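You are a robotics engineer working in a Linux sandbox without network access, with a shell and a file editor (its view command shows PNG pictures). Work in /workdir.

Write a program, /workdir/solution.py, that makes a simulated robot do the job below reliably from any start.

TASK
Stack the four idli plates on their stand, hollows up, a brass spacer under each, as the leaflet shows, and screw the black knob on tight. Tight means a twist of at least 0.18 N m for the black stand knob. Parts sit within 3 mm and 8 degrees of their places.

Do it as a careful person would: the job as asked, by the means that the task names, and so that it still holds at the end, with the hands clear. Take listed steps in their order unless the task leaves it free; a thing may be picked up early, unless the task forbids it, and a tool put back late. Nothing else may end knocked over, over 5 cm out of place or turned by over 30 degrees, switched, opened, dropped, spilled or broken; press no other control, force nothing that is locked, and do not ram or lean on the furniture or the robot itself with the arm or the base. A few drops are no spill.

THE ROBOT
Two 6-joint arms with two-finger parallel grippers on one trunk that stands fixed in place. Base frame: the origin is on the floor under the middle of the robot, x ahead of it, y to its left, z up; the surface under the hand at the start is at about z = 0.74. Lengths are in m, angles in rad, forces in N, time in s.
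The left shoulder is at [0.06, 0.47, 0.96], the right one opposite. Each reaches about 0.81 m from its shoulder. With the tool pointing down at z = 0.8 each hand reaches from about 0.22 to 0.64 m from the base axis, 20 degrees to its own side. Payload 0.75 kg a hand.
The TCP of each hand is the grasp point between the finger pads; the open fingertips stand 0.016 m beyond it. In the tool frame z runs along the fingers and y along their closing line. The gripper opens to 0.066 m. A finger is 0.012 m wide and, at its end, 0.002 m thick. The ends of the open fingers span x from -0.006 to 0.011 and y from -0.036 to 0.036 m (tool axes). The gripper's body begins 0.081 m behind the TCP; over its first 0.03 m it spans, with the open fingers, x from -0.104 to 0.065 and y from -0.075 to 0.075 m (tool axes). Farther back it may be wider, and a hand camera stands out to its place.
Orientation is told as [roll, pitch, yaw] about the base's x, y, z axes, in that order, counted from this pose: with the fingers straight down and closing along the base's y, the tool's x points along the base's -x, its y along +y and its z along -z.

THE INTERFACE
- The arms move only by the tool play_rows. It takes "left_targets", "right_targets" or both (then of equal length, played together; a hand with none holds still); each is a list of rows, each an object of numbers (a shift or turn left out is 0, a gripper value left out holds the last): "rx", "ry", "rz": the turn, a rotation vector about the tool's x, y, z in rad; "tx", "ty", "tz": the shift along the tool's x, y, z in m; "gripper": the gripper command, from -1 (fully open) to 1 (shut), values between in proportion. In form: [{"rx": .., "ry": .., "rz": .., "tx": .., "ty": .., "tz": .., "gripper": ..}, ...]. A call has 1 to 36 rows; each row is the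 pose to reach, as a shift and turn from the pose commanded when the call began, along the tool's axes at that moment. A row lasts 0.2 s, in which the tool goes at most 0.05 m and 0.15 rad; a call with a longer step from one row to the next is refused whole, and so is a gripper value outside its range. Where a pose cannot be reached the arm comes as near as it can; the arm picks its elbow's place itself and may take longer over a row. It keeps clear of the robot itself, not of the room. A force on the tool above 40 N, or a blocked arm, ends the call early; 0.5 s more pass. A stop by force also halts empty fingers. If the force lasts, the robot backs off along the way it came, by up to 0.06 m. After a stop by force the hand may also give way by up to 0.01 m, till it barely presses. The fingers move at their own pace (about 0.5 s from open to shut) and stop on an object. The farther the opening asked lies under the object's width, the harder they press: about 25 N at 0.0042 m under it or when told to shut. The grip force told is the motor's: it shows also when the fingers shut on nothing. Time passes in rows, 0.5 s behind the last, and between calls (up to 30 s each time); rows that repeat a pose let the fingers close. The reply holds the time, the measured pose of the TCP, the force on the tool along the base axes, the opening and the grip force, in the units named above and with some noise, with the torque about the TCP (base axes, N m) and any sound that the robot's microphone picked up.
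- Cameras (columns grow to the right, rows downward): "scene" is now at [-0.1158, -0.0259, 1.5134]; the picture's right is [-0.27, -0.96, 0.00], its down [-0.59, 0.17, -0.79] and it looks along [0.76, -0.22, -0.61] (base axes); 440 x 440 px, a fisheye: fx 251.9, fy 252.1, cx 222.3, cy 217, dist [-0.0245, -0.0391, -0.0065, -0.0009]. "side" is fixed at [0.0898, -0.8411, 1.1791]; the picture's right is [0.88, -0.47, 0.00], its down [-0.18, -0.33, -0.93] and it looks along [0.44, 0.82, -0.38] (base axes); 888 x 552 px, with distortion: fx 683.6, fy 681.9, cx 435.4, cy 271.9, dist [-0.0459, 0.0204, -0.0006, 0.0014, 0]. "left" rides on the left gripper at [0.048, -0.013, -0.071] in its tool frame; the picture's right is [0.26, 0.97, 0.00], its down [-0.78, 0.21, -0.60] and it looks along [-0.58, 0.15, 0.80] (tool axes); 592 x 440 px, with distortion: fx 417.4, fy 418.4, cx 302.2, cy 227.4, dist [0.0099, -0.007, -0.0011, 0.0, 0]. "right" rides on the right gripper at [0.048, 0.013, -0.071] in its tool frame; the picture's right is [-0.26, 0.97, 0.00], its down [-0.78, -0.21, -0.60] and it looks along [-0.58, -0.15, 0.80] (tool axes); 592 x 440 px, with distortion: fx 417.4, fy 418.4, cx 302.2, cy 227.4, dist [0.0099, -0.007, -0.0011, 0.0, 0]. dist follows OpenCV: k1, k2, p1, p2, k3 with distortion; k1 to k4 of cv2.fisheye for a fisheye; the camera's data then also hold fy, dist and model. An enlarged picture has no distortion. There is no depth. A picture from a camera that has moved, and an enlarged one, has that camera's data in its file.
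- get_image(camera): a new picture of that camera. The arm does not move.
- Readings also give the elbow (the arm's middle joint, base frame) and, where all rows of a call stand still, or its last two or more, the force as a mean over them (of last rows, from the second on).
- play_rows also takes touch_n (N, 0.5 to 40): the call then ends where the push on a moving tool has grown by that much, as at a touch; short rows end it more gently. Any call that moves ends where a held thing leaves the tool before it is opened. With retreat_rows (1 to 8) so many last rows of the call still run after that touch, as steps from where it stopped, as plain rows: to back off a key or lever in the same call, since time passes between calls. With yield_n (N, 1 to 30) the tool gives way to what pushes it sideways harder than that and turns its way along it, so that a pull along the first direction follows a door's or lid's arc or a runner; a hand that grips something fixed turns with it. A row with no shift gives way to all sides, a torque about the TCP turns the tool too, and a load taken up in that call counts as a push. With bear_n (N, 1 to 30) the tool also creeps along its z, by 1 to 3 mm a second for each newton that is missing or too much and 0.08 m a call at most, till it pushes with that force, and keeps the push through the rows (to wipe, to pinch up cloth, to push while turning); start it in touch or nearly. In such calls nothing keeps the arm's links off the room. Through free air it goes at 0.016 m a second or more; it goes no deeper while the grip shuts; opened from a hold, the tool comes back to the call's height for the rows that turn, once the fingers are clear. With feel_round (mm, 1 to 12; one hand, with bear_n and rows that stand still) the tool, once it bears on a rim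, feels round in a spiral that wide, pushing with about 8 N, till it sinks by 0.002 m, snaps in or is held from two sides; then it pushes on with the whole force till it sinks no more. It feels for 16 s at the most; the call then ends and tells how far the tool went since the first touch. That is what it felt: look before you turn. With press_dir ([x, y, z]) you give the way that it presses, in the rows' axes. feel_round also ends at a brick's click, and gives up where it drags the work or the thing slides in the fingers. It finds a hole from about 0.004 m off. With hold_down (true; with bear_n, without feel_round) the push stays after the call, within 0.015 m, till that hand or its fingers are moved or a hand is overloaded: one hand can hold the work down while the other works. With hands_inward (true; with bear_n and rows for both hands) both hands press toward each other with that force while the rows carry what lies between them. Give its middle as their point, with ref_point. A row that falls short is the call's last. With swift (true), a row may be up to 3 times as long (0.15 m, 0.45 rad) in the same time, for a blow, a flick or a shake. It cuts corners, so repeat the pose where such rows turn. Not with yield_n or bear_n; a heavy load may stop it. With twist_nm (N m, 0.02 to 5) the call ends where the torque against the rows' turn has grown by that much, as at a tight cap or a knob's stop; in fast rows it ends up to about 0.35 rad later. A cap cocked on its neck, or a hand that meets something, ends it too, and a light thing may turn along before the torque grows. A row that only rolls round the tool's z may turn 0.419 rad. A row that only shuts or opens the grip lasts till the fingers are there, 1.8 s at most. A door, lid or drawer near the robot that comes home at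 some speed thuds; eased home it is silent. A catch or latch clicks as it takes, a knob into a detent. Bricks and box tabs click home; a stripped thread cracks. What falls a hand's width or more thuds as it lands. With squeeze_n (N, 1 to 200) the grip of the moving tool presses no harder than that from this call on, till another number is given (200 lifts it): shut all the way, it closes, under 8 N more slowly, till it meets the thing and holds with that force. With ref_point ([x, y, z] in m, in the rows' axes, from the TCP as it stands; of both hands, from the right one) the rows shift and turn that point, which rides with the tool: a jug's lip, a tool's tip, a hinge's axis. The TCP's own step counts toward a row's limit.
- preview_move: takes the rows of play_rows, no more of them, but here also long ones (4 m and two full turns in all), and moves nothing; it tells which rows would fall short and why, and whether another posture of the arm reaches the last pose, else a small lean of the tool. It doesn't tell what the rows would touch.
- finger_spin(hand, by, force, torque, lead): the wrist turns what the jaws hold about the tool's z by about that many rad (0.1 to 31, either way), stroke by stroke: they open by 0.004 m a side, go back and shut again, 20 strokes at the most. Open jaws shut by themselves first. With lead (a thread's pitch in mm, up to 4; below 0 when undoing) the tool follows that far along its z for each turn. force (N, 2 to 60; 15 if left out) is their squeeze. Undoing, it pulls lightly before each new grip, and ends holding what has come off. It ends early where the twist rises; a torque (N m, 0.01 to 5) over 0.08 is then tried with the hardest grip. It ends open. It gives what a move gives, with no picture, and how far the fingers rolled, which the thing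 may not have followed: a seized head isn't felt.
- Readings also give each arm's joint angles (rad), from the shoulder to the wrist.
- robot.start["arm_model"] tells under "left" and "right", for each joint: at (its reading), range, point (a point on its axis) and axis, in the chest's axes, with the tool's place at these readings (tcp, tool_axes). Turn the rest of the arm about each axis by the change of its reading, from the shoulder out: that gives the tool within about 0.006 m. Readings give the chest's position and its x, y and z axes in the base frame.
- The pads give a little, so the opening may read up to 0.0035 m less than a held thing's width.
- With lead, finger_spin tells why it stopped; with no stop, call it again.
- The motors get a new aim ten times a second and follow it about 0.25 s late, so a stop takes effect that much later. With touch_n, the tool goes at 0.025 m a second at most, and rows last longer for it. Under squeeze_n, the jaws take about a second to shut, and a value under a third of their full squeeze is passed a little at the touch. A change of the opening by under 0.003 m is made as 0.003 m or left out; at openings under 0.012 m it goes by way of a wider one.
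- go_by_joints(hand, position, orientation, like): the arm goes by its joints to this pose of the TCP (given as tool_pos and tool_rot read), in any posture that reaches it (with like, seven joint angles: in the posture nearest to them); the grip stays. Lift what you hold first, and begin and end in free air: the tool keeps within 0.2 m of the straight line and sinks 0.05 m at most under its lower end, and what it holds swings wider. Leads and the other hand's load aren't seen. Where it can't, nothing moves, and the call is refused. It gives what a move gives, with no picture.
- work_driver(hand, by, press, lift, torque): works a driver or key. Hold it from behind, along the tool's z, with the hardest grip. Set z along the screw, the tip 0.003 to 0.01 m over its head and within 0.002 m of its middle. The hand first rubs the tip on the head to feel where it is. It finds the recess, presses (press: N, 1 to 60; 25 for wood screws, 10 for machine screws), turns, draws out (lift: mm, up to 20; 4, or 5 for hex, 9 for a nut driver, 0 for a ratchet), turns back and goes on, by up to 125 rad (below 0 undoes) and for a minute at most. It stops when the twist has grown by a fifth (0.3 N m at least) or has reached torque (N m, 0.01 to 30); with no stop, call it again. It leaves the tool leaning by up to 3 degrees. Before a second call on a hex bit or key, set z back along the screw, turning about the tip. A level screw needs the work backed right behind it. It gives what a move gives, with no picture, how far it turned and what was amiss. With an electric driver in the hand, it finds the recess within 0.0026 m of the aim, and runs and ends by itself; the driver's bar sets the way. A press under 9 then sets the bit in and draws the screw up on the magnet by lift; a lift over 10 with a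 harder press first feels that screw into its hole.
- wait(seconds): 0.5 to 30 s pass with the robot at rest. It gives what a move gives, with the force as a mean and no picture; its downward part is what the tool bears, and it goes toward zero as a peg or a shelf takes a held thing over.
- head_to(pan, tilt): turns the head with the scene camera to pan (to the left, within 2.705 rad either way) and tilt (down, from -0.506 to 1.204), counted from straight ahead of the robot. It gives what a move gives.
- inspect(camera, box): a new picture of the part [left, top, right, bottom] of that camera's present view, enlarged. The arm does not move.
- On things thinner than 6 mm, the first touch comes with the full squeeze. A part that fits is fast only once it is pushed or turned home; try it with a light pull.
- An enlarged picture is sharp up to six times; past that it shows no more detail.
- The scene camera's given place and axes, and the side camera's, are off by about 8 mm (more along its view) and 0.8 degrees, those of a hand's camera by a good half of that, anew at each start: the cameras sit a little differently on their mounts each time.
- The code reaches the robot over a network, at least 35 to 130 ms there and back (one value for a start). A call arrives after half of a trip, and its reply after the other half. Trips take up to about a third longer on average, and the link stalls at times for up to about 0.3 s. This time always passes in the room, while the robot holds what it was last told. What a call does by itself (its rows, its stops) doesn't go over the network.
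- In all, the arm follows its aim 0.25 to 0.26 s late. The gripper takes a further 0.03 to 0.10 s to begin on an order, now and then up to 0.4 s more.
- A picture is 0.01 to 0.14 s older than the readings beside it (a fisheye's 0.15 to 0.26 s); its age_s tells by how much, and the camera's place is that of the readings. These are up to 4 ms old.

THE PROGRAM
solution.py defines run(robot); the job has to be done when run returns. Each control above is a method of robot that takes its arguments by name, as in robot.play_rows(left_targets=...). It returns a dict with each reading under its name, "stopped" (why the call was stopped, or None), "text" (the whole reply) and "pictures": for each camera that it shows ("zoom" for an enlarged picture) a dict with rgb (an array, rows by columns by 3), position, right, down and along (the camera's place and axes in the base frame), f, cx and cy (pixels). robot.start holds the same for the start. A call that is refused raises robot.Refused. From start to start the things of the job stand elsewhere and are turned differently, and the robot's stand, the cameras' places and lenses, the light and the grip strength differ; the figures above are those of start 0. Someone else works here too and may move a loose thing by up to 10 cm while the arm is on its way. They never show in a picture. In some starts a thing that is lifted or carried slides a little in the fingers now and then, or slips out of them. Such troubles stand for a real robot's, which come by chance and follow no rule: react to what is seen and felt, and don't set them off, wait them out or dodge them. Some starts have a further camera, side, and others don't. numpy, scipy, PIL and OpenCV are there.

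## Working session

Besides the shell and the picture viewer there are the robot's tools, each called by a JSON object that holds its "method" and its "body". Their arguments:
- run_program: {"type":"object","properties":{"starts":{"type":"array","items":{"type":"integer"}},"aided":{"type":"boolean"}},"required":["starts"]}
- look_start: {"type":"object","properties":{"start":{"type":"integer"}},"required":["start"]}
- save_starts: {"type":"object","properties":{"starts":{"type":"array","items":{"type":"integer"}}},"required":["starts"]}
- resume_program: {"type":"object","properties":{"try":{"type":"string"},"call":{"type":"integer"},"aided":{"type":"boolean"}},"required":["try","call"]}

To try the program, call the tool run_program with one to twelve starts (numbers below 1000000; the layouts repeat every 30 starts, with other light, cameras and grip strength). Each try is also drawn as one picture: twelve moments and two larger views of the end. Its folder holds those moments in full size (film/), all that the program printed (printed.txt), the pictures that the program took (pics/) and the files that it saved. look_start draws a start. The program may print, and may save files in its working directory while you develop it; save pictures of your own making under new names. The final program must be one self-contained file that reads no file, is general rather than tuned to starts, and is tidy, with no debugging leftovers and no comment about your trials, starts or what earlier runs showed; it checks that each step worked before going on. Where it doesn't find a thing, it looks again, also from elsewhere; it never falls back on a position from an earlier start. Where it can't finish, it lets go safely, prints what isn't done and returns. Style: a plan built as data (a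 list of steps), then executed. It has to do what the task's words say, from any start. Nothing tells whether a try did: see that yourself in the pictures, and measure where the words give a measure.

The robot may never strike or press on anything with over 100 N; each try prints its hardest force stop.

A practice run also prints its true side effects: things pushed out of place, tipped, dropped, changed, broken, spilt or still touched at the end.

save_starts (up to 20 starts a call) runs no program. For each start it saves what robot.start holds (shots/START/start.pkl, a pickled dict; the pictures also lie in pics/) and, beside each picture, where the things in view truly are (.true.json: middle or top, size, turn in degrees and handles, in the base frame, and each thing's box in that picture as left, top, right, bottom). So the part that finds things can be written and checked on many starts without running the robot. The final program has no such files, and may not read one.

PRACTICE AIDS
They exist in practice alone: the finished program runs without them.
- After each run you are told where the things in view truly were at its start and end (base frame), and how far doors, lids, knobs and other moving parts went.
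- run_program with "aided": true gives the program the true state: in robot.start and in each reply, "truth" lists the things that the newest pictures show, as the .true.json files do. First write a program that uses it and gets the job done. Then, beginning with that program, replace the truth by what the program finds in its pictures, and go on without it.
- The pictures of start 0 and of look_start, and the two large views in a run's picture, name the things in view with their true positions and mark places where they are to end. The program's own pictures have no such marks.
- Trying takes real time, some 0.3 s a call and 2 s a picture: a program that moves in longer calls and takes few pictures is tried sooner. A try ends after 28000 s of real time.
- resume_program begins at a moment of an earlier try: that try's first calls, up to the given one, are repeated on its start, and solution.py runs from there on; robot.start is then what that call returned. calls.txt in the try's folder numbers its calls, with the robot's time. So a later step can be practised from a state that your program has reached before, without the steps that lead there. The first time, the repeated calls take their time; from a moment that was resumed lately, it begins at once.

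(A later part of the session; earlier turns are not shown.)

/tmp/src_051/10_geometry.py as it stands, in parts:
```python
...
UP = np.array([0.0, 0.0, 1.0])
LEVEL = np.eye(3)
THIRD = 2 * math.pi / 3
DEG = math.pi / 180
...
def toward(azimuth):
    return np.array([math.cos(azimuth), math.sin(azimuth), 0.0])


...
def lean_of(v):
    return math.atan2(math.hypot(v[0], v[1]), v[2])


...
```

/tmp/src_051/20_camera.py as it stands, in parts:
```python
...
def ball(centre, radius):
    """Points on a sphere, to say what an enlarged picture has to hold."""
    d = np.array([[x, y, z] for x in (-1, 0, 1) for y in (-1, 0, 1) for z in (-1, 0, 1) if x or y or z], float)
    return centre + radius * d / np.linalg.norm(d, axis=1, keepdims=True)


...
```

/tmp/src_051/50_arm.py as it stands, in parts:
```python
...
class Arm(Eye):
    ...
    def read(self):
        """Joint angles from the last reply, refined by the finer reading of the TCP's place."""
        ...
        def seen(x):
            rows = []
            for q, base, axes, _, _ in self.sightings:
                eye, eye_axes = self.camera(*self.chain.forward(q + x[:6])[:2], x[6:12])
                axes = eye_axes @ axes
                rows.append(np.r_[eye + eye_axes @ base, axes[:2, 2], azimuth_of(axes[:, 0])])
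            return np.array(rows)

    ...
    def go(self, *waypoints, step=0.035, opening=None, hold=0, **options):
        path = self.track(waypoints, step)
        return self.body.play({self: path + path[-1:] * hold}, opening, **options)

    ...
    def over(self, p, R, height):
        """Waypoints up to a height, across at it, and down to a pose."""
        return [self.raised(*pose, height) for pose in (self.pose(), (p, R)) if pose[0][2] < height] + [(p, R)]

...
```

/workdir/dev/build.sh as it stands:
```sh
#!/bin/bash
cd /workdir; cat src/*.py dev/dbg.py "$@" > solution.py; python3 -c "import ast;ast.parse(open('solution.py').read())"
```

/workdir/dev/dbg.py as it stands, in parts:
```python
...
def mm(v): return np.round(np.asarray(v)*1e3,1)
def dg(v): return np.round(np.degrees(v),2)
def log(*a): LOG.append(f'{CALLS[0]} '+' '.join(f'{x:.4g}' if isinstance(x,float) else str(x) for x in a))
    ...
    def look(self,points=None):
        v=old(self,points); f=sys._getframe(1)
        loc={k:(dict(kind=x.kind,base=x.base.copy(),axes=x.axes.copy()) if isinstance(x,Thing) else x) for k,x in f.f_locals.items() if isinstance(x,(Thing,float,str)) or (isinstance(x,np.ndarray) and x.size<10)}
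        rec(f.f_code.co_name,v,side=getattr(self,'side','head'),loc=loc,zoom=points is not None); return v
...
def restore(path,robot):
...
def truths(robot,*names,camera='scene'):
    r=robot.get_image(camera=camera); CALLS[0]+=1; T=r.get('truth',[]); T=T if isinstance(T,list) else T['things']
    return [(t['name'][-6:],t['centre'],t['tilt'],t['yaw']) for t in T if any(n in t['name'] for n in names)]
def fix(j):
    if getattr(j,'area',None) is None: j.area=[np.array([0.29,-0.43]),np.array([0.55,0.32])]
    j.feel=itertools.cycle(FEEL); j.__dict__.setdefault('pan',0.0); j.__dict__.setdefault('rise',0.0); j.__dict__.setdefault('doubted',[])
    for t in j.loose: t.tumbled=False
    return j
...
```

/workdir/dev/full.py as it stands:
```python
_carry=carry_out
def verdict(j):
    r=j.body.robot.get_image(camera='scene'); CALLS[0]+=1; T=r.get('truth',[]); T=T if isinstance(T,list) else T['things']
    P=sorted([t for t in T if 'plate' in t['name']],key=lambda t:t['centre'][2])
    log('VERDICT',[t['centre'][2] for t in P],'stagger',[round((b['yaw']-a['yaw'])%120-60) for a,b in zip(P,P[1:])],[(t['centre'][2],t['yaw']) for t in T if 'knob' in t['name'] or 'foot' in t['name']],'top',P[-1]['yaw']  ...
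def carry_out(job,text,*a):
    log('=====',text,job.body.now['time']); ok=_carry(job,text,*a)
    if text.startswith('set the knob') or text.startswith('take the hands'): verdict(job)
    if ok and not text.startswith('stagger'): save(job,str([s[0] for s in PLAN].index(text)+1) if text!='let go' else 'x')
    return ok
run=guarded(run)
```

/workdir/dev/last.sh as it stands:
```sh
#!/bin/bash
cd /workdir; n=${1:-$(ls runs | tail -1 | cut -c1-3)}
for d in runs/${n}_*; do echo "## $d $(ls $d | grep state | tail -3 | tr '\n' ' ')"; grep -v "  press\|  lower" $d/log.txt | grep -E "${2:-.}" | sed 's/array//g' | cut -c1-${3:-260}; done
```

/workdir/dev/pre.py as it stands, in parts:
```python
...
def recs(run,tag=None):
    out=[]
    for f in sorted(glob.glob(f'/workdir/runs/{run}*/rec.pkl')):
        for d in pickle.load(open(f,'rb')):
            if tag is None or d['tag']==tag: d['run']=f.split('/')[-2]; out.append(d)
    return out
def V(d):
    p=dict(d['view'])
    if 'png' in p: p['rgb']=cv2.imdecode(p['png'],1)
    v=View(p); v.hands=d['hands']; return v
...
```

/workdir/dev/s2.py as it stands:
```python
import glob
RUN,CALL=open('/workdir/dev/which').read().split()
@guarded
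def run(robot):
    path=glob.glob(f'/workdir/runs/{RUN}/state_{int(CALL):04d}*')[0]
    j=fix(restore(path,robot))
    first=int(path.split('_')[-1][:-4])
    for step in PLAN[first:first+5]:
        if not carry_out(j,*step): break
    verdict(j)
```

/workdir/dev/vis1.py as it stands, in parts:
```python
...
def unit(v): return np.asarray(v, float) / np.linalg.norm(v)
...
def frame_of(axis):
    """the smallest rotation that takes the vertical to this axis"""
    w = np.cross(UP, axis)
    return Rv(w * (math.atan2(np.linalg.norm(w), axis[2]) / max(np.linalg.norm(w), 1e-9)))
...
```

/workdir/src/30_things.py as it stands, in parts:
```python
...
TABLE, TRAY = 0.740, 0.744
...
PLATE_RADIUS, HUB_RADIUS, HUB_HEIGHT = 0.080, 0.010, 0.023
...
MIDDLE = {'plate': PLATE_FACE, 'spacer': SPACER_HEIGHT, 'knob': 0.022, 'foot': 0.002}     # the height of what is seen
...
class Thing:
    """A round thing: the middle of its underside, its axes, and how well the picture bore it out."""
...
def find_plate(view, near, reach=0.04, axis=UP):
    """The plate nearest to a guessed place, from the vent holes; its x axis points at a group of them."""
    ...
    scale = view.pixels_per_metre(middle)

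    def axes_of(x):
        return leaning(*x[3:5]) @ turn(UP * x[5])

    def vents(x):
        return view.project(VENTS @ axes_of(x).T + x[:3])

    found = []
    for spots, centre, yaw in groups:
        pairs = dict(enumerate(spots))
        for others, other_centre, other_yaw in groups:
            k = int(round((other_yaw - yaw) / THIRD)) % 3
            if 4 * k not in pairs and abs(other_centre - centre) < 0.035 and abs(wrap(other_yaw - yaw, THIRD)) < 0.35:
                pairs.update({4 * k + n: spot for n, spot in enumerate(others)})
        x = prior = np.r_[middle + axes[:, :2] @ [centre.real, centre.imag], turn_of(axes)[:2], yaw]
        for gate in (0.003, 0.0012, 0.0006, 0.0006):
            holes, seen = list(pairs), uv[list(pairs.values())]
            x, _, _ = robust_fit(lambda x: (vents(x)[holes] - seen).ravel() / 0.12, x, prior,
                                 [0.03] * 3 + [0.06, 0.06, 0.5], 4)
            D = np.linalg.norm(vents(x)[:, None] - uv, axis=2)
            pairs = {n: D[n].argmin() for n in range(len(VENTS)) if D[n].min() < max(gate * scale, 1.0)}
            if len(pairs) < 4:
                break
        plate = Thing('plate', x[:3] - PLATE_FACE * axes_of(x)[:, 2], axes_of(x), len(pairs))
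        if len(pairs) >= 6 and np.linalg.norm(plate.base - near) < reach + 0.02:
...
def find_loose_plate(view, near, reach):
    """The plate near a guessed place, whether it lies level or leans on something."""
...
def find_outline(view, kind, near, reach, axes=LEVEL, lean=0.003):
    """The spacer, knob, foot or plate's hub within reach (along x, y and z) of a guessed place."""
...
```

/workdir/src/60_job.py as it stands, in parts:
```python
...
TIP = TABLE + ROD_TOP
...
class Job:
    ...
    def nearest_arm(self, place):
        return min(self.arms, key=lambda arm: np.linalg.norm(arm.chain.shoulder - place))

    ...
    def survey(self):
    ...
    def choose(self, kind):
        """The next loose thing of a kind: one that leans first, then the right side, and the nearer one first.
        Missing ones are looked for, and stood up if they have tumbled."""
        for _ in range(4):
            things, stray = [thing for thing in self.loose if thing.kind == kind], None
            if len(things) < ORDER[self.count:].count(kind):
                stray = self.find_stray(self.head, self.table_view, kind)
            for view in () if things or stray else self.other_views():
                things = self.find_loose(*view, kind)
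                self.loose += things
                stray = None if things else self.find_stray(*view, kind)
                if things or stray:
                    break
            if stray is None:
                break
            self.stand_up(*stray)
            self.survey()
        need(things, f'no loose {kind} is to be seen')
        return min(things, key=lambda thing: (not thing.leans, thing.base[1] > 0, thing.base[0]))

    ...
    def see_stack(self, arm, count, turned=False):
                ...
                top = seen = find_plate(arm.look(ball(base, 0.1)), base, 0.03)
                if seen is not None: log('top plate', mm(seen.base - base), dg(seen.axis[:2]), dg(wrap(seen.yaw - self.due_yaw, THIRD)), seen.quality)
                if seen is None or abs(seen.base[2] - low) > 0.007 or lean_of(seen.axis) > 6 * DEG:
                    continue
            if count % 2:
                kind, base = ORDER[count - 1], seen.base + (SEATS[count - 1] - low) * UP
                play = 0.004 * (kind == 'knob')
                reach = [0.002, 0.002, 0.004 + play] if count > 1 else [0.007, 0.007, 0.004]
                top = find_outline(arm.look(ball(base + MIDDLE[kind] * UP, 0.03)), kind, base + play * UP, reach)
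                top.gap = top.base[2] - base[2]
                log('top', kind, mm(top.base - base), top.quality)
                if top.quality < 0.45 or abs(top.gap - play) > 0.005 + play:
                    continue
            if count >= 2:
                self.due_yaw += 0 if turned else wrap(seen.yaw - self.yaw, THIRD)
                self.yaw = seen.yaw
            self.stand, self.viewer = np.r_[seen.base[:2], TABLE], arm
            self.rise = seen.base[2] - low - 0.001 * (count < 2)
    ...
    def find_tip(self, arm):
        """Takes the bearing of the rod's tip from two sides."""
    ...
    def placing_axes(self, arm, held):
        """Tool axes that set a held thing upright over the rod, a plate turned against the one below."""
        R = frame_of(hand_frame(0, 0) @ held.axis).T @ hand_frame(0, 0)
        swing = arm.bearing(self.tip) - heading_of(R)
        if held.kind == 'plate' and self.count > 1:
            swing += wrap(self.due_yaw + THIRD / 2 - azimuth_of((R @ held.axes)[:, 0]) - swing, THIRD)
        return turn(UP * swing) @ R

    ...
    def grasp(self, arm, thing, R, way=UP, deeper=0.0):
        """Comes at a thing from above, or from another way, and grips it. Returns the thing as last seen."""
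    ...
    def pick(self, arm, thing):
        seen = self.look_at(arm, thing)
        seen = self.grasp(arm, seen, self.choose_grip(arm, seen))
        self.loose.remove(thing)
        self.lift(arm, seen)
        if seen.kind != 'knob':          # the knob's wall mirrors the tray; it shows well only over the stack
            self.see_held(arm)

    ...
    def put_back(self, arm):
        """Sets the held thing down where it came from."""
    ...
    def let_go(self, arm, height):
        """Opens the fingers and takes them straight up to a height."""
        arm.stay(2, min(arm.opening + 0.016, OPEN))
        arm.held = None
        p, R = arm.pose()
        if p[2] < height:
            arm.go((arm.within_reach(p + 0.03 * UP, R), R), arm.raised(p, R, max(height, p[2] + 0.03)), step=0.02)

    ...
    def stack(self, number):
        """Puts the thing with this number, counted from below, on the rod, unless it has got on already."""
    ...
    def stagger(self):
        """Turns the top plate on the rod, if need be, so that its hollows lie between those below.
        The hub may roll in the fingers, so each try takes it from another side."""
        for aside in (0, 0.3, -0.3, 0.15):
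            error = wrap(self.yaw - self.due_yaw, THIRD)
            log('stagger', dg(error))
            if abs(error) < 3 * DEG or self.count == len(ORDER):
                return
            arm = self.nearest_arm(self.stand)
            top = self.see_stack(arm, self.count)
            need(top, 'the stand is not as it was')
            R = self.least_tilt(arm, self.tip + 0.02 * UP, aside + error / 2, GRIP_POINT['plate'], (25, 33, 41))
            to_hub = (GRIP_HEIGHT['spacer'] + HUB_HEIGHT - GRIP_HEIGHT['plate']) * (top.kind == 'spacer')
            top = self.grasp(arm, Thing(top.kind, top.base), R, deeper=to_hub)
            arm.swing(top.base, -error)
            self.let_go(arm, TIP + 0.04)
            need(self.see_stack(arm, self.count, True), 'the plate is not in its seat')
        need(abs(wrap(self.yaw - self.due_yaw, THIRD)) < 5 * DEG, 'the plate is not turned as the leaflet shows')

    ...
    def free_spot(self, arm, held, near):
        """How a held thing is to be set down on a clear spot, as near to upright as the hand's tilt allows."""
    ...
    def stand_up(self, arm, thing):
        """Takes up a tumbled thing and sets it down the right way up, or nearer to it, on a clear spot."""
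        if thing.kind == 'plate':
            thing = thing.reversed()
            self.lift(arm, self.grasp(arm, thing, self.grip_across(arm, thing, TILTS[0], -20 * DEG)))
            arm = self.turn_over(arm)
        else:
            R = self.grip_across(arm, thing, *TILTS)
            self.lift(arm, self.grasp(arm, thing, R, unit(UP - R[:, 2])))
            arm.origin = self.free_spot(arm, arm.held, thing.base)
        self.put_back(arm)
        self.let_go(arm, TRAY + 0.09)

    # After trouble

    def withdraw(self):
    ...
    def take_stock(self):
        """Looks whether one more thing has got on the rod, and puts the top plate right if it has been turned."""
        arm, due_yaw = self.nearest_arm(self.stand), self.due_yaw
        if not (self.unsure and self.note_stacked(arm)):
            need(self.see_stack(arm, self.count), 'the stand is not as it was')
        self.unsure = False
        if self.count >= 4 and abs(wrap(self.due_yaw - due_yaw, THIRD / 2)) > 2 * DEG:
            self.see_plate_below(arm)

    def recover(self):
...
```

View /tmp/a.png

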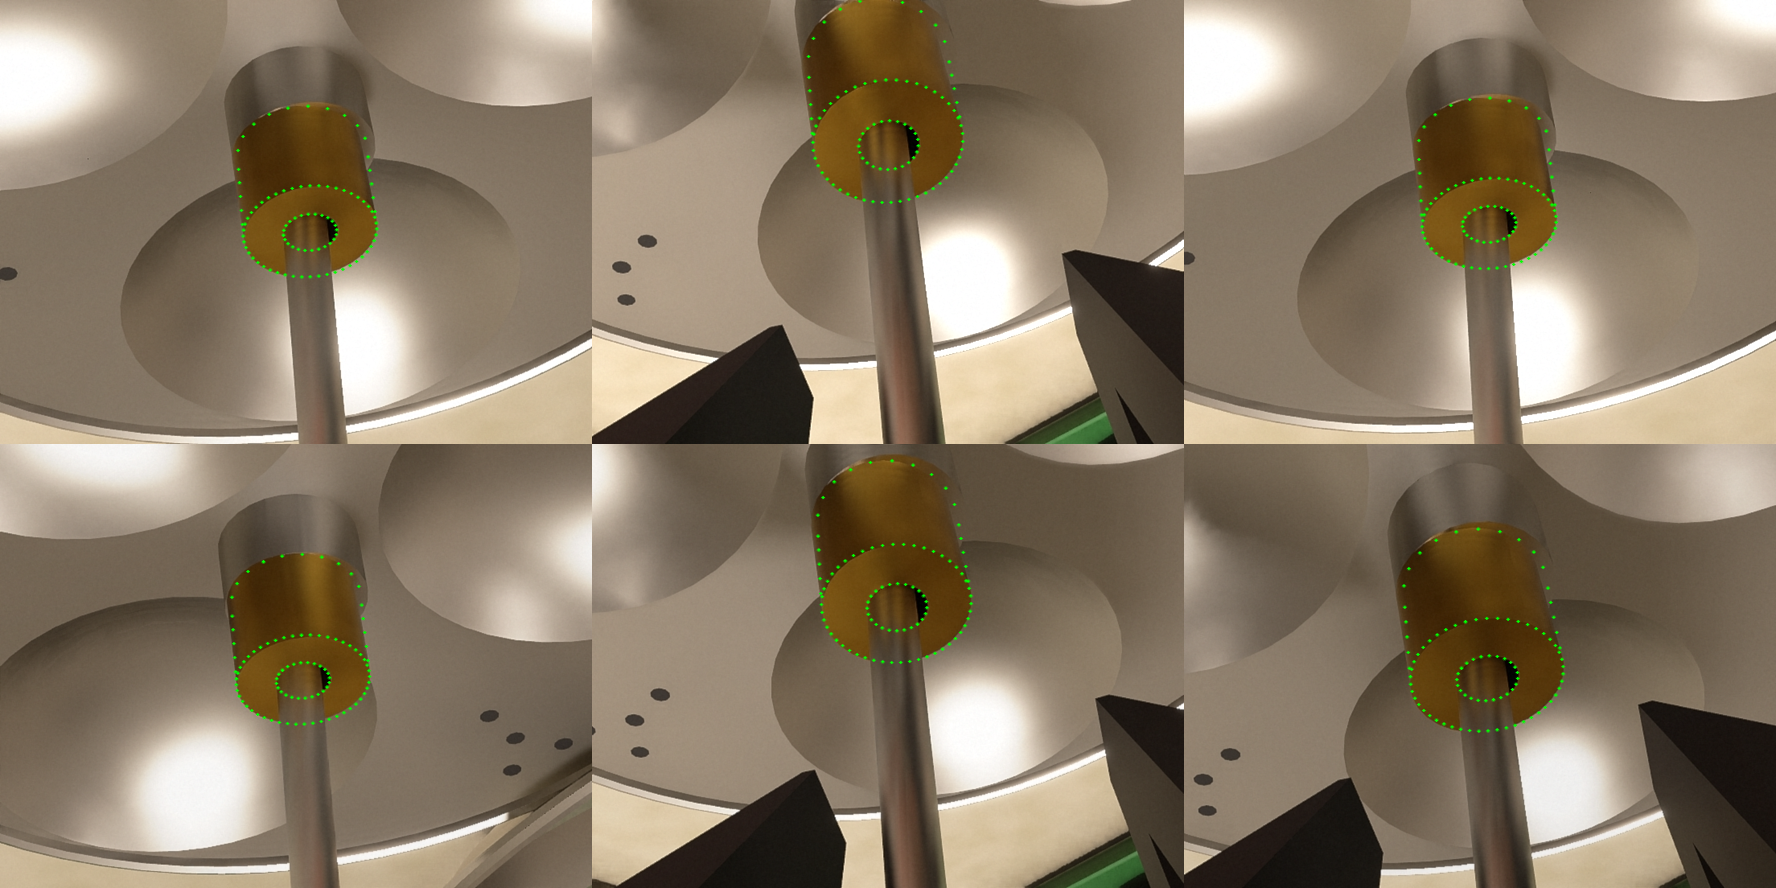

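```bash
cd /workdir; cat > dev/ed.py <<'EOF'
def edit(p,*pairs):
    s=open(p).read()
    for a,b in pairs:
        assert s.count(a)==1,a
        s=s.replace(a,b)
    open(p,'w').write(s)
EOF
python3 - <<'EOF'
exec(open('dev/ed.py').read())
edit('src/30_things.py',
('''    found = []
    for axis in [UP] + [UP + 0.5 * toward(k * THIRD / 2) for k in range(6)]:
        found.append(find_plate(view, near, reach, unit(axis)))
        if found[-1] and found[-1].quality >= 8:
            break
    plate = max(filter(None, found), key=lambda plate: plate.quality, default=None)
    if plate and lean_of(plate.axis) > 5 * DEG:
        return find_plate(view, plate.base, 0.02, plate.axis) or plate
    return plate
''','''    level = find_plate(view, near, reach)
    if level and level.quality >= 8 and lean_of(level.axis) < 5 * DEG:
        return level
    for axis in [UP] + [UP + 0.5 * toward(k * THIRD / 2) for k in range(6)]:
        plate = level if axis is UP else find_plate(view, near, reach, unit(axis))
        plate = plate and find_plate(view, plate.base, 0.02, plate.axis)
        if plate and plate.quality >= 8:
            return plate
    return level
'''))
edit('src/60_job.py',
('''                top = find_outline(arm.look(ball(base + MIDDLE[kind] * UP, 0.03)), kind, base + play * UP, reach)
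''','''                axes = LEVEL if kind == 'knob' else frame_of(seen.axis)
                top = find_outline(arm.look(ball(base + MIDDLE[kind] * UP, 0.03)), kind, base + play * UP, reach, axes)
'''),
("self.grasp(arm, Thing(top.kind, top.base), R, deeper=to_hub)","self.grasp(arm, top, R, deeper=to_hub)"),
('''        """Takes up a tumbled thing and sets it down the right way up, or nearer to it, on a clear spot."""
        if thing.kind == 'plate':
''','''        """Takes up a leaning or tumbled thing and sets it down the right way up, or nearer to it, on a clear spot."""
        if not thing.tumbled:
            self.pick(arm, thing)
            arm.origin = self.free_spot(arm, arm.held, thing.base)
        elif thing.kind == 'plate':
'''),
('''        self.put_back(arm)
        self.let_go(arm, TRAY + 0.09)

    # After''','''        self.put_back(arm)
        self.let_go(arm, TRAY + 0.09)
        self.survey()

    # After'''),
('''            self.stand_up(*stray)
            self.survey()
''','''            self.stand_up(*stray)
'''),
('''        """Looks whether one more thing has got on the rod, and puts the top plate right if it has been turned."""
''','''        """Takes off what leans on the stack. Then looks whether one more thing has got on the rod, and whether
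        the top plate has been turned against the one below."""
        leaning = [thing for thing in self.loose if thing.leans and np.linalg.norm(thing.base - self.stand) < 2 * PLATE_RADIUS + 0.01]
        if leaning:
            self.stand_up(self.nearest_arm(leaning[0].base), leaning[0])
'''))
edit('src/60_job.py',("leaning = [thing","propped = [thing"),("        if leaning:\n            self.stand_up(self.nearest_arm(leaning[0].base), leaning[0])","        if propped:\n            self.stand_up(self.nearest_arm(propped[0].base), propped[0])"))
EOF
cat > /tmp/a.py <<'EOF'
exec(open('/workdir/dev/pre.py').read())
from collections import Counter
C=Counter()
for run in ('051','052','053','046'):
 for d in recs(run):
    L=d['loc']
    if d['tag']=='find' and L.get('kind')=='plate':
        v=V(d); a=find_plate(v,L['near'],0.037); p=find_loose_plate(v,L['near'],0.037); C[(bool(a),bool(p))]+=1
        if p and (not a or p.leans or p.quality<8): print(d['run'],d['call'],d['side'],mm(L['near']),(mm(p.base),dg(p.axis[:2]),p.quality))
print(C)
EOF
python3 /tmp/a.py | sed 's/array//g'; (grep -v "^run=guarded" dev/full.py; cat dev/s2.py) > /tmp/s2.py; dev/build.sh /tmp/s2.py
```

```text
051_start76 376 head [355.  90. 744.] (([365.7,  84.3, 770.1]), ([-2.38, 28.8 ]), 12)
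051_start76 510 left [360.  95. 744.] (([365.9,  82.9, 771.3]), ([-4.88, 28.12]), 12)
051_start76 531 head [355.  85. 744.] (([364.4,  85.7, 769. ]), ([-4.6 , 28.47]), 12)
051_start76 547 left [360.  95. 744.] (([364. ,  85.2, 769.5]), ([-4.83, 28.11]), 12)
051_start76 571 head [350.  90. 744.] (([364.2,  85.6, 769.1]), ([-4.6 , 28.44]), 12)
051_start76 586 left [365.  90. 744.] (([363.5,  84.4, 769.5]), ([-4.77, 28.09]), 12)
051_start76 610 head [355.  85. 744.] (([364.4,  85.7, 768.9]), ([-4.6 , 28.49]), 12)
051_start76 626 left [360.  95. 744.] (([363.7,  84.3, 770.1]), ([-4.79, 28.09]), 12)
053_start76 375 head [305.  60. 744.] (([315.5,  67.1, 770.4]), ([-18.25,  23.11]), 12)
053_start76 411 head [305.  60. 744.] (([315.5,  67.1, 770.3]), ([-18.28,  23.09]), 12)
053_start76 437 head [305.  60. 744.] (([315.5,  67.1, 770.3]), ([-18.27,  23.14]), 12)
053_start76 463 head [305.  60. 744.] (([315.6,  67.1, 770.2]), ([-18.28,  23.13]), 12)
Counter({(True, True): 302, (False, False): 85, (False, True): 4})
```

{"method": "resume_program", "body": {"try": "051_start76", "call": 338, "aided": true}}

```text
start 76: the program ran to its end; ended at 484 s after 145 calls; force stops 0; side effects: none; picture: runs/054_start76/film.png
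truly, at the start (base frame, m): idli stand foot middle [0.489, 0.042, 0.83], turned -9.0 degrees; brass spacer middle [0.281, 0.218, 0.751], turned -93.0 degrees; idli plate middle [0.327, 0.353, 0.755], turned -93.0 degrees; brass spacer middle [0.295, -0.225, 0.751], turned -90.0 degrees; idli plate middle [0.334, -0.362, 0.755], turned -65.0 degrees; brass spacer middle [0.341, 0.215, 0.751], turned -93.0 degrees; idli plate middle [0.497, 0.272, 0.755], turned -43.0 degrees; brass spacer middle [0.355, -0.225, 0.751], turned -90.0 degrees; idli plate middle [0.508, -0.29, 0.755], turned -15.0 degrees; black stand knob middle [0.475, -0.418, 0.758], turned -90.0 degrees; green drying tray middle [0.411, 0.306, 0.746], turned -93.0 degrees; orange drying tray middle [0.42, -0.32, 0.746], turned -90.0 degrees; idli stand leaflet middle [0.729, -0.036, 0.873], turned -91.0 degrees
truly, at the end (base frame, m): idli stand foot middle [0.379, -0.054, 0.83], turned -10.0 degrees; brass spacer middle [0.379, -0.055, 0.839], turned -53.0 degrees; idli plate middle [0.379, -0.055, 0.858], turned 136.0 degrees; idli plate middle [0.379, -0.054, 0.782], turned 16.0 degrees; brass spacer middle [0.379, -0.054, 0.877], turned -71.0 degrees; idli plate middle [0.379, -0.054, 0.896], turned -44.0 degrees; idli plate middle [0.379, -0.054, 0.82], turned 78.0 degrees; black stand knob middle [0.475, -0.418, 0.758], turned -90.0 degrees; orange drying tray middle [0.42, -0.32, 0.746], turned -90.0 degrees; green drying tray middle [0.411, 0.306, 0.746], turned -93.0 degrees
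```

```bash
cd /workdir; dev/last.sh "" "=====|TROU|VERD|top |below|stagger|survey|Trace|look|close|spot|width" 200
```

```text
## runs/054_start76 state_0378_12.pkl state_0418_14.pkl state_0463_15.pkl 
338 ===== put plate 3 on the rod 333.6
344 look plate [-0.1  0.3  0.1] [ 0.01 -0.14] 12
346 close [0.2 0.1 0. ] 0.9583 0.13
352 width 0.018
378 top plate [ 0.8 -0.1  0. ] [-0.   -0.01] -59.57 12
378 ===== stagger plate 3 379.2
378 stagger 0.43
378 ===== put spacer 4 on the rod 379.2
384 look spacer [ 0.8 -1.2 -0.7] [-0.07  0.05] 0.9783
386 close [-0.8  0.1  0.5] 0.8913 0.02
392 width 0.0166
417 top plate [ 0.7 -0.3 -0. ] [0.01 0.03] 0.46 12
418 top spacer [ 1.3 -1.8  0.1] 0.8043
418 ===== put plate 4 on the rod 419.7
424 look plate [ 0.4 -0.3  0.1] [-0.03  0.03] 12
426 close [-0.2  0.2  0.2] 0.8611 0.05
435 width 0.019
463 top plate [ 0.7 -0.3 -0.3] [-0.03 -0.07] -54.67 12
463 ===== stagger plate 4 463.2
463 stagger 5.33
466 top plate [-0.1  0.7  0.3] [ 0.19 -0.12] 4.8 12
468 close [-0.4  0.6  0.4] 0.6806 0.22
477 width 0.0192
482 top plate [-0.3 -0.2  0.1] [ 0.2 -0.1] 0.37 12
482 stagger 0.37
483 VERDICT [0.782, 0.82, 0.858, 0.896] stagger [2, -2, 0] [(0.83, -10.0), (0.758, -90.0)] top -44
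```

```bash
cd /workdir; cat > dev/s1.py <<'EOF'
import glob
def yaws(robot):
    return [(t[1],t[2],t[3]) for t in sorted(truths(robot,'plate'),key=lambda t:t[1][2]) if abs(t[1][1]+0.05)<0.22]
@guarded
def run(robot):
    j=fix(restore(glob.glob('/workdir/runs/051_start76/state_0338*')[0],robot))
    for d,az,z in ((0.125,100,0.90),(0.135,80,0.94),(0.11,120,0.88),(0.12,60,0.92),(0.13,140,0.93),(0.10,90,0.87)):
        for attempt in range(3):
          try:
            if attempt: j.recover()
            thing=j.choose('plate'); arm=j.nearest_arm(thing.base); j.find_tip(arm); j.pick(arm,thing)
            R=j.placing_axes(arm,arm.held); P=np.r_[j.stand[:2],z]+d*toward(az*DEG)
            j.unsure=True; j.viewer=None
            arm.go(*arm.over(P-R@arm.held.base,R,0.96))
            j.let_go(arm,TIP+0.06); break
          except Trouble as t: log('TROUBLE pre',t)
        log('Y dropped',yaws(robot))
        for attempt in range(3):
            try: j.recover(); break
            except Trouble as t: log('TROUBLE',t)
        log('Y recovered',yaws(robot))
EOF
dev/build.sh dev/s1.py
```

```text
(no output)
```

{"method": "resume_program", "body": {"try": "051_start76", "call": 338, "aided": true}}

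```text
start 76: the program ran to its end; ended at 850 s after 487 calls; force stops 0; side effects: none; picture: runs/055_start76/film.png
truly, at the start (base frame, m): idli stand foot middle [0.489, 0.042, 0.83], turned -9.0 degrees; brass spacer middle [0.281, 0.218, 0.751], turned -93.0 degrees; idli plate middle [0.327, 0.353, 0.755], turned -93.0 degrees; brass spacer middle [0.295, -0.225, 0.751], turned -90.0 degrees; idli plate middle [0.334, -0.362, 0.755], turned -65.0 degrees; brass spacer middle [0.341, 0.215, 0.751], turned -93.0 degrees; idli plate middle [0.497, 0.272, 0.755], turned -43.0 degrees; brass spacer middle [0.355, -0.225, 0.751], turned -90.0 degrees; idli plate middle [0.508, -0.29, 0.755], turned -15.0 degrees; black stand knob middle [0.475, -0.418, 0.758], turned -90.0 degrees; green drying tray middle [0.411, 0.306, 0.746], turned -93.0 degrees; orange drying tray middle [0.42, -0.32, 0.746], turned -90.0 degrees; idli stand leaflet middle [0.729, -0.036, 0.873], turned -91.0 degrees
truly, at the end (base frame, m): idli stand foot middle [0.379, -0.054, 0.83], turned -10.0 degrees; brass spacer middle [0.379, -0.055, 0.839], turned -49.0 degrees; idli plate middle [0.35, 0.099, 0.752], turned 122.0 degrees; idli plate middle [0.379, -0.055, 0.782], turned 16.0 degrees; brass spacer middle [0.341, 0.226, 0.751], turned -93.0 degrees; idli plate middle [0.424, 0.096, 0.765], turned -107.0 degrees; idli plate middle [0.379, -0.055, 0.82], turned 83.0 degrees; black stand knob middle [0.475, -0.418, 0.758], turned -90.0 degrees; orange drying tray middle [0.42, -0.32, 0.746], turned -90.0 degrees; green drying tray middle [0.411, 0.318, 0.746], turned -93.0 degrees
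```

```bash
cd /workdir; dev/last.sh "" " Y |TROU|below|stagger|survey|Trace|look|close|spot|STOP|stray" 230
```

```text
## runs/055_start76 
344 look plate [-0.2  0.1  0.5] [ 0.03 -0.07] 12
346 close [ 0.2  0.2 -0.4] 0.9167 0.09
364 Y dropped [([0.355, 0.091, 0.765], 15, 136.0), ([0.379, -0.054, 0.783], 3, 16.0), ([0.379, -0.054, 0.821], 3, 79.0)]
384 survey [380.6 -53.1 740. ] [('spacer', ([343.7, 215.4]), 0.93), ('plate', ([499.8, 271. ]), 12), ('plate', ([363.6,  92.7]), 12), ('knob', ([ 475.9, -419.6]), 0.97)]
386 look plate [-5.7 -5.5 10.2] [-0.3  14.36] 12
388 close [-0.5  0.  -0.2] 0.8056 14.51
396 spot [340. 350. 740.] 0.09455488 0.5997 2.4 30.99 0
396 TROUBLE the left arm cannot reach [0.342 0.347 0.824]
396 TROUBLE the left arm cannot reach [0.342 0.347 0.824]
396 TROUBLE the left arm cannot reach [0.342 0.347 0.824]
397 Y recovered [([0.379, -0.055, 0.782], 0, 16.0), ([0.353, 0.093, 0.811], 8, 133.0), ([0.379, -0.054, 0.821], 4, 81.0)]
401 strays plate [(([346.5,  95.8, 755.5]), 0.17), (([361. , -52.8, 755.5]), 0.21), (([ 615.5, -611.9,  755.5]), 0.25), (([ 692.9, -151.9,  755.5]), 0.27)]
410 look plate [ 0.5  0.1 -0.2] [-0.02  0.08] 12
412 close [-0.2 -0.4  0.5] 0.9444 0.06
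427 Y dropped [([0.35, 0.099, 0.752], 0, 122.0), ([0.424, 0.096, 0.765], 0, -107.0), ([0.379, -0.055, 0.782], 0, 16.0), ([0.379, -0.055, 0.82], 0, 83.0)]
447 survey [380.1 -54.2 740. ] [('spacer', ([343.7, 225.7]), 0.93), ('plate', ([349.7,  99.3]), 8), ('plate', ([433.5,  97.9]), 12), ('knob', ([ 475.8, -419.7]), 0.97)]
456 stagger 2.03
457 Y recovered [([0.35, 0.099, 0.752], 0, 122.0), ([0.424, 0.096, 0.765], 0, -107.0), ([0.379, -0.055, 0.782], 0, 16.0), ([0.379, -0.055, 0.82], 0, 83.0)]
467 look plate [ 3.5 -0.7 -3.8] [-0.28 -0.11] 8
469 close [-0.9  4.9 -0.6] 0.1806 0.3
469 TROUBLE pre the plate is not before the fingers
484 survey [380.1 -54.2 740. ] [('spacer', ([343.7, 225.7]), 0.96), ('plate', ([349.7,  99.3]), 8), ('plate', ([433.5,  97.9]), 12), ('knob', ([ 475.9, -419.7]), 0.97)]
487 stagger 2.03
497 look plate [ 3.1  0.1 -3.5] [ 0.24 -0.11] 8
499 close [-0.8  4.  -1.2] 0.125 0.27
499 TROUBLE pre the plate is not before the fingers
514 survey [380.1 -54.2 740. ] [('spacer', ([343.8, 225.7]), 0.92), ('plate', ([349.8,  99.3]), 8), ('plate', ([433.5,  97.9]), 12), ('knob', ([ 475.9, -419.7]), 0.97)]
517 stagger 2.03
527 look plate [ 3.1 -0.3 -4.2] [0.14 0.03] 8
529 close [-0.3  4.4 -0.1] 0.1389 0.15
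529 TROUBLE pre the plate is not before the fingers
530 Y dropped [([0.35, 0.099, 0.752], 0, 122.0), ([0.424, 0.096, 0.765], 0, -107.0), ([0.379, -0.055, 0.782], 0, 16.0), ([0.379, -0.055, 0.82], 0, 83.0)]
545 survey [380.1 -54.2 740. ] [('spacer', ([343.7, 225.7]), 0.93), ('plate', ([349.8,  99.3]), 8), ('plate', ([433.5,  97.9]), 12), ('knob', ([ 475.8, -419.6]), 0.97)]
548 stagger 2.03
549 Y recovered [([0.35, 0.099, 0.752], 0, 122.0), ([0.424, 0.096, 0.765], 0, -107.0), ([0.379, -0.055, 0.782], 0, 16.0), ([0.379, -0.055, 0.82], 0, 83.0)]
559 look plate [ 3.1 -0.4 -4.6] [-0.04  0.05] 8
561 close [-1.1  4.4 -0.3] 0.125 0.06
561 TROUBLE pre the plate is not before the fingers
576 survey [380.1 -54.2 740. ] [('spacer', ([343.7, 225.7]), 0.92), ('plate', ([349.8,  99.3]), 8), ('plate', ([433.5,  97.9]), 12), ('knob', ([ 475.8, -419.7]), 0.97)]
579 stagger 2.03
589 look plate [ 3.2 -0.3 -3.9] [-0.01 -0.04] 8
591 close [2.  1.  0.2] 0.09722 0.03
591 TROUBLE pre the plate is not before the fingers
606 survey [380.1 -54.2 740. ] [('spacer', ([343.8, 225.7]), 0.92), ('plate', ([349.8,  99.3]), 8), ('plate', ([433.5,  97.9]), 12), ('knob', ([ 475.9, -419.6]), 0.97)]
609 stagger 2.03
619 look plate [ 3.1 -0.7 -4.8] [0.22 0.29] 8
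621 close [1.3 2.5 2.9] 0.09722 0.39
621 TROUBLE pre the plate is not before the fingers
622 Y dropped [([0.35, 0.099, 0.752], 0, 122.0), ([0.424, 0.096, 0.765], 0, -107.0), ([0.379, -0.055, 0.782], 0, 16.0), ([0.379, -0.055, 0.82], 0, 83.0)]
637 survey [380.1 -54.2 740. ] [('spacer', ([343.8, 225.7]), 0.93), ('plate', ([349.8,  99.3]), 8), ('plate', ([433.5,  97.9]), 12), ('knob', ([ 475.9, -419.6]), 0.98)]
640 stagger 2.03
641 Y recovered [([0.35, 0.099, 0.752], 0, 122.0), ([0.424, 0.096, 0.765], 0, -107.0), ([0.379, -0.055, 0.782], 0, 16.0), ([0.379, -0.055, 0.82], 0, 83.0)]
651 look plate [ 3.2 -0.4 -4.2] [0.25 0.13] 8
653 close [-1.5  4.9 -1.4] 0.05556 0.28
653 TROUBLE pre the plate is not before the fingers
668 survey [380.1 -54.2 740. ] [('spacer', ([343.7, 225.7]), 0.93), ('plate', ([349.8,  99.3]), 8), ('plate', ([433.5,  97.9]), 12), ('knob', ([ 475.9, -419.6]), 0.98)]
671 stagger 2.03
681 look plate [ 3.2 -0.6 -4.4] [-0.11  0.05] 8
683 close [0.4 4.5 0.6] 0.1111 0.12
683 TROUBLE pre the plate is not before the fingers
698 survey [380.1 -54.2 740. ] [('spacer', ([343.7, 225.7]), 0.93), ('plate', ([349.8,  99.3]), 8), ('plate', ([433.5,  97.9]), 12), ('knob', ([ 475.8, -419.7]), 0.97)]
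701 stagger 2.03
711 look plate [ 3.2 -0.2 -3.9] [ 0.12 -0.1 ] 8
713 close [-0.3  1.5  0.2] 0.06944 0.15
713 TROUBLE pre the plate is not before the fingers
714 Y dropped [([0.35, 0.099, 0.752], 0, 122.0), ([0.424, 0.096, 0.765], 0, -107.0), ([0.379, -0.055, 0.782], 0, 16.0), ([0.379, -0.055, 0.82], 0, 83.0)]
729 survey [380.1 -54.2 740. ] [('spacer', ([343.8, 225.7]), 0.95), ('plate', ([349.7,  99.3]), 8), ('plate', ([433.5,  97.9]), 12), ('knob', ([ 475.9, -419.6]), 0.97)]
732 stagger 2.03
733 Y recovered [([0.35, 0.099, 0.752], 0, 122.0), ([0.424, 0.096, 0.765], 0, -107.0), ([0.379, -0.055, 0.782], 0, 16.0), ([0.379, -0.055, 0.82], 0, 83.0)]
743 look plate [ 3.3 -0.8 -4.4] [0.03 0.18] 8
745 close [-0.1  4.9  0.8] 0.1389 0.19
745 TROUBLE pre the plate is not before the fingers
760 survey [380.1 -54.2 740. ] [('spacer', ([343.8, 225.7]), 0.95), ('plate', ([349.7,  99.3]), 8), ('plate', ([433.5,  97.9]), 12), ('knob', ([ 475.8, -419.6]), 0.95)]
763 stagger 2.03
773 look plate [ 3.5 -0.6 -4.6] [0.07 0.25] 8
775 close [-5.5  4.7 -4.6] 0.09722 0.21
775 TROUBLE pre the plate is not before the fingers
790 survey [380.1 -54.2 740. ] [('spacer', ([343.8, 225.7]), 0.93), ('plate', ([349.8,  99.3]), 8), ('plate', ([433.5,  97.9]), 12), ('knob', ([ 475.8, -419.6]), 0.97)]
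793 stagger 2.03
803 look plate [ 3.5 -0.4 -4.3] [-0.24 -0.07] 8
805 close [-1.3  3.8 -0.9] 0.125 0.24
805 TROUBLE pre the plate is not before the fingers
806 Y dropped [([0.35, 0.099, 0.752], 0, 122.0), ([0.424, 0.096, 0.765], 0, -107.0), ([0.379, -0.055, 0.782], 0, 16.0), ([0.379, -0.055, 0.82], 0, 83.0)]
821 survey [380.1 -54.2 740. ] [('spacer', ([343.8, 225.7]), 0.95), ('plate', ([349.8,  99.3]), 8), ('plate', ([433.5,  97.9]), 12), ('knob', ([ 475.9, -419.6]), 0.97)]
824 stagger 2.03
825 Y recovered [([0.35, 0.099, 0.752], 0, 122.0), ([0.424, 0.096, 0.765], 0, -107.0), ([0.379, -0.055, 0.782], 0, 16.0), ([0.379, -0.055, 0.82], 0, 83.0)]
```

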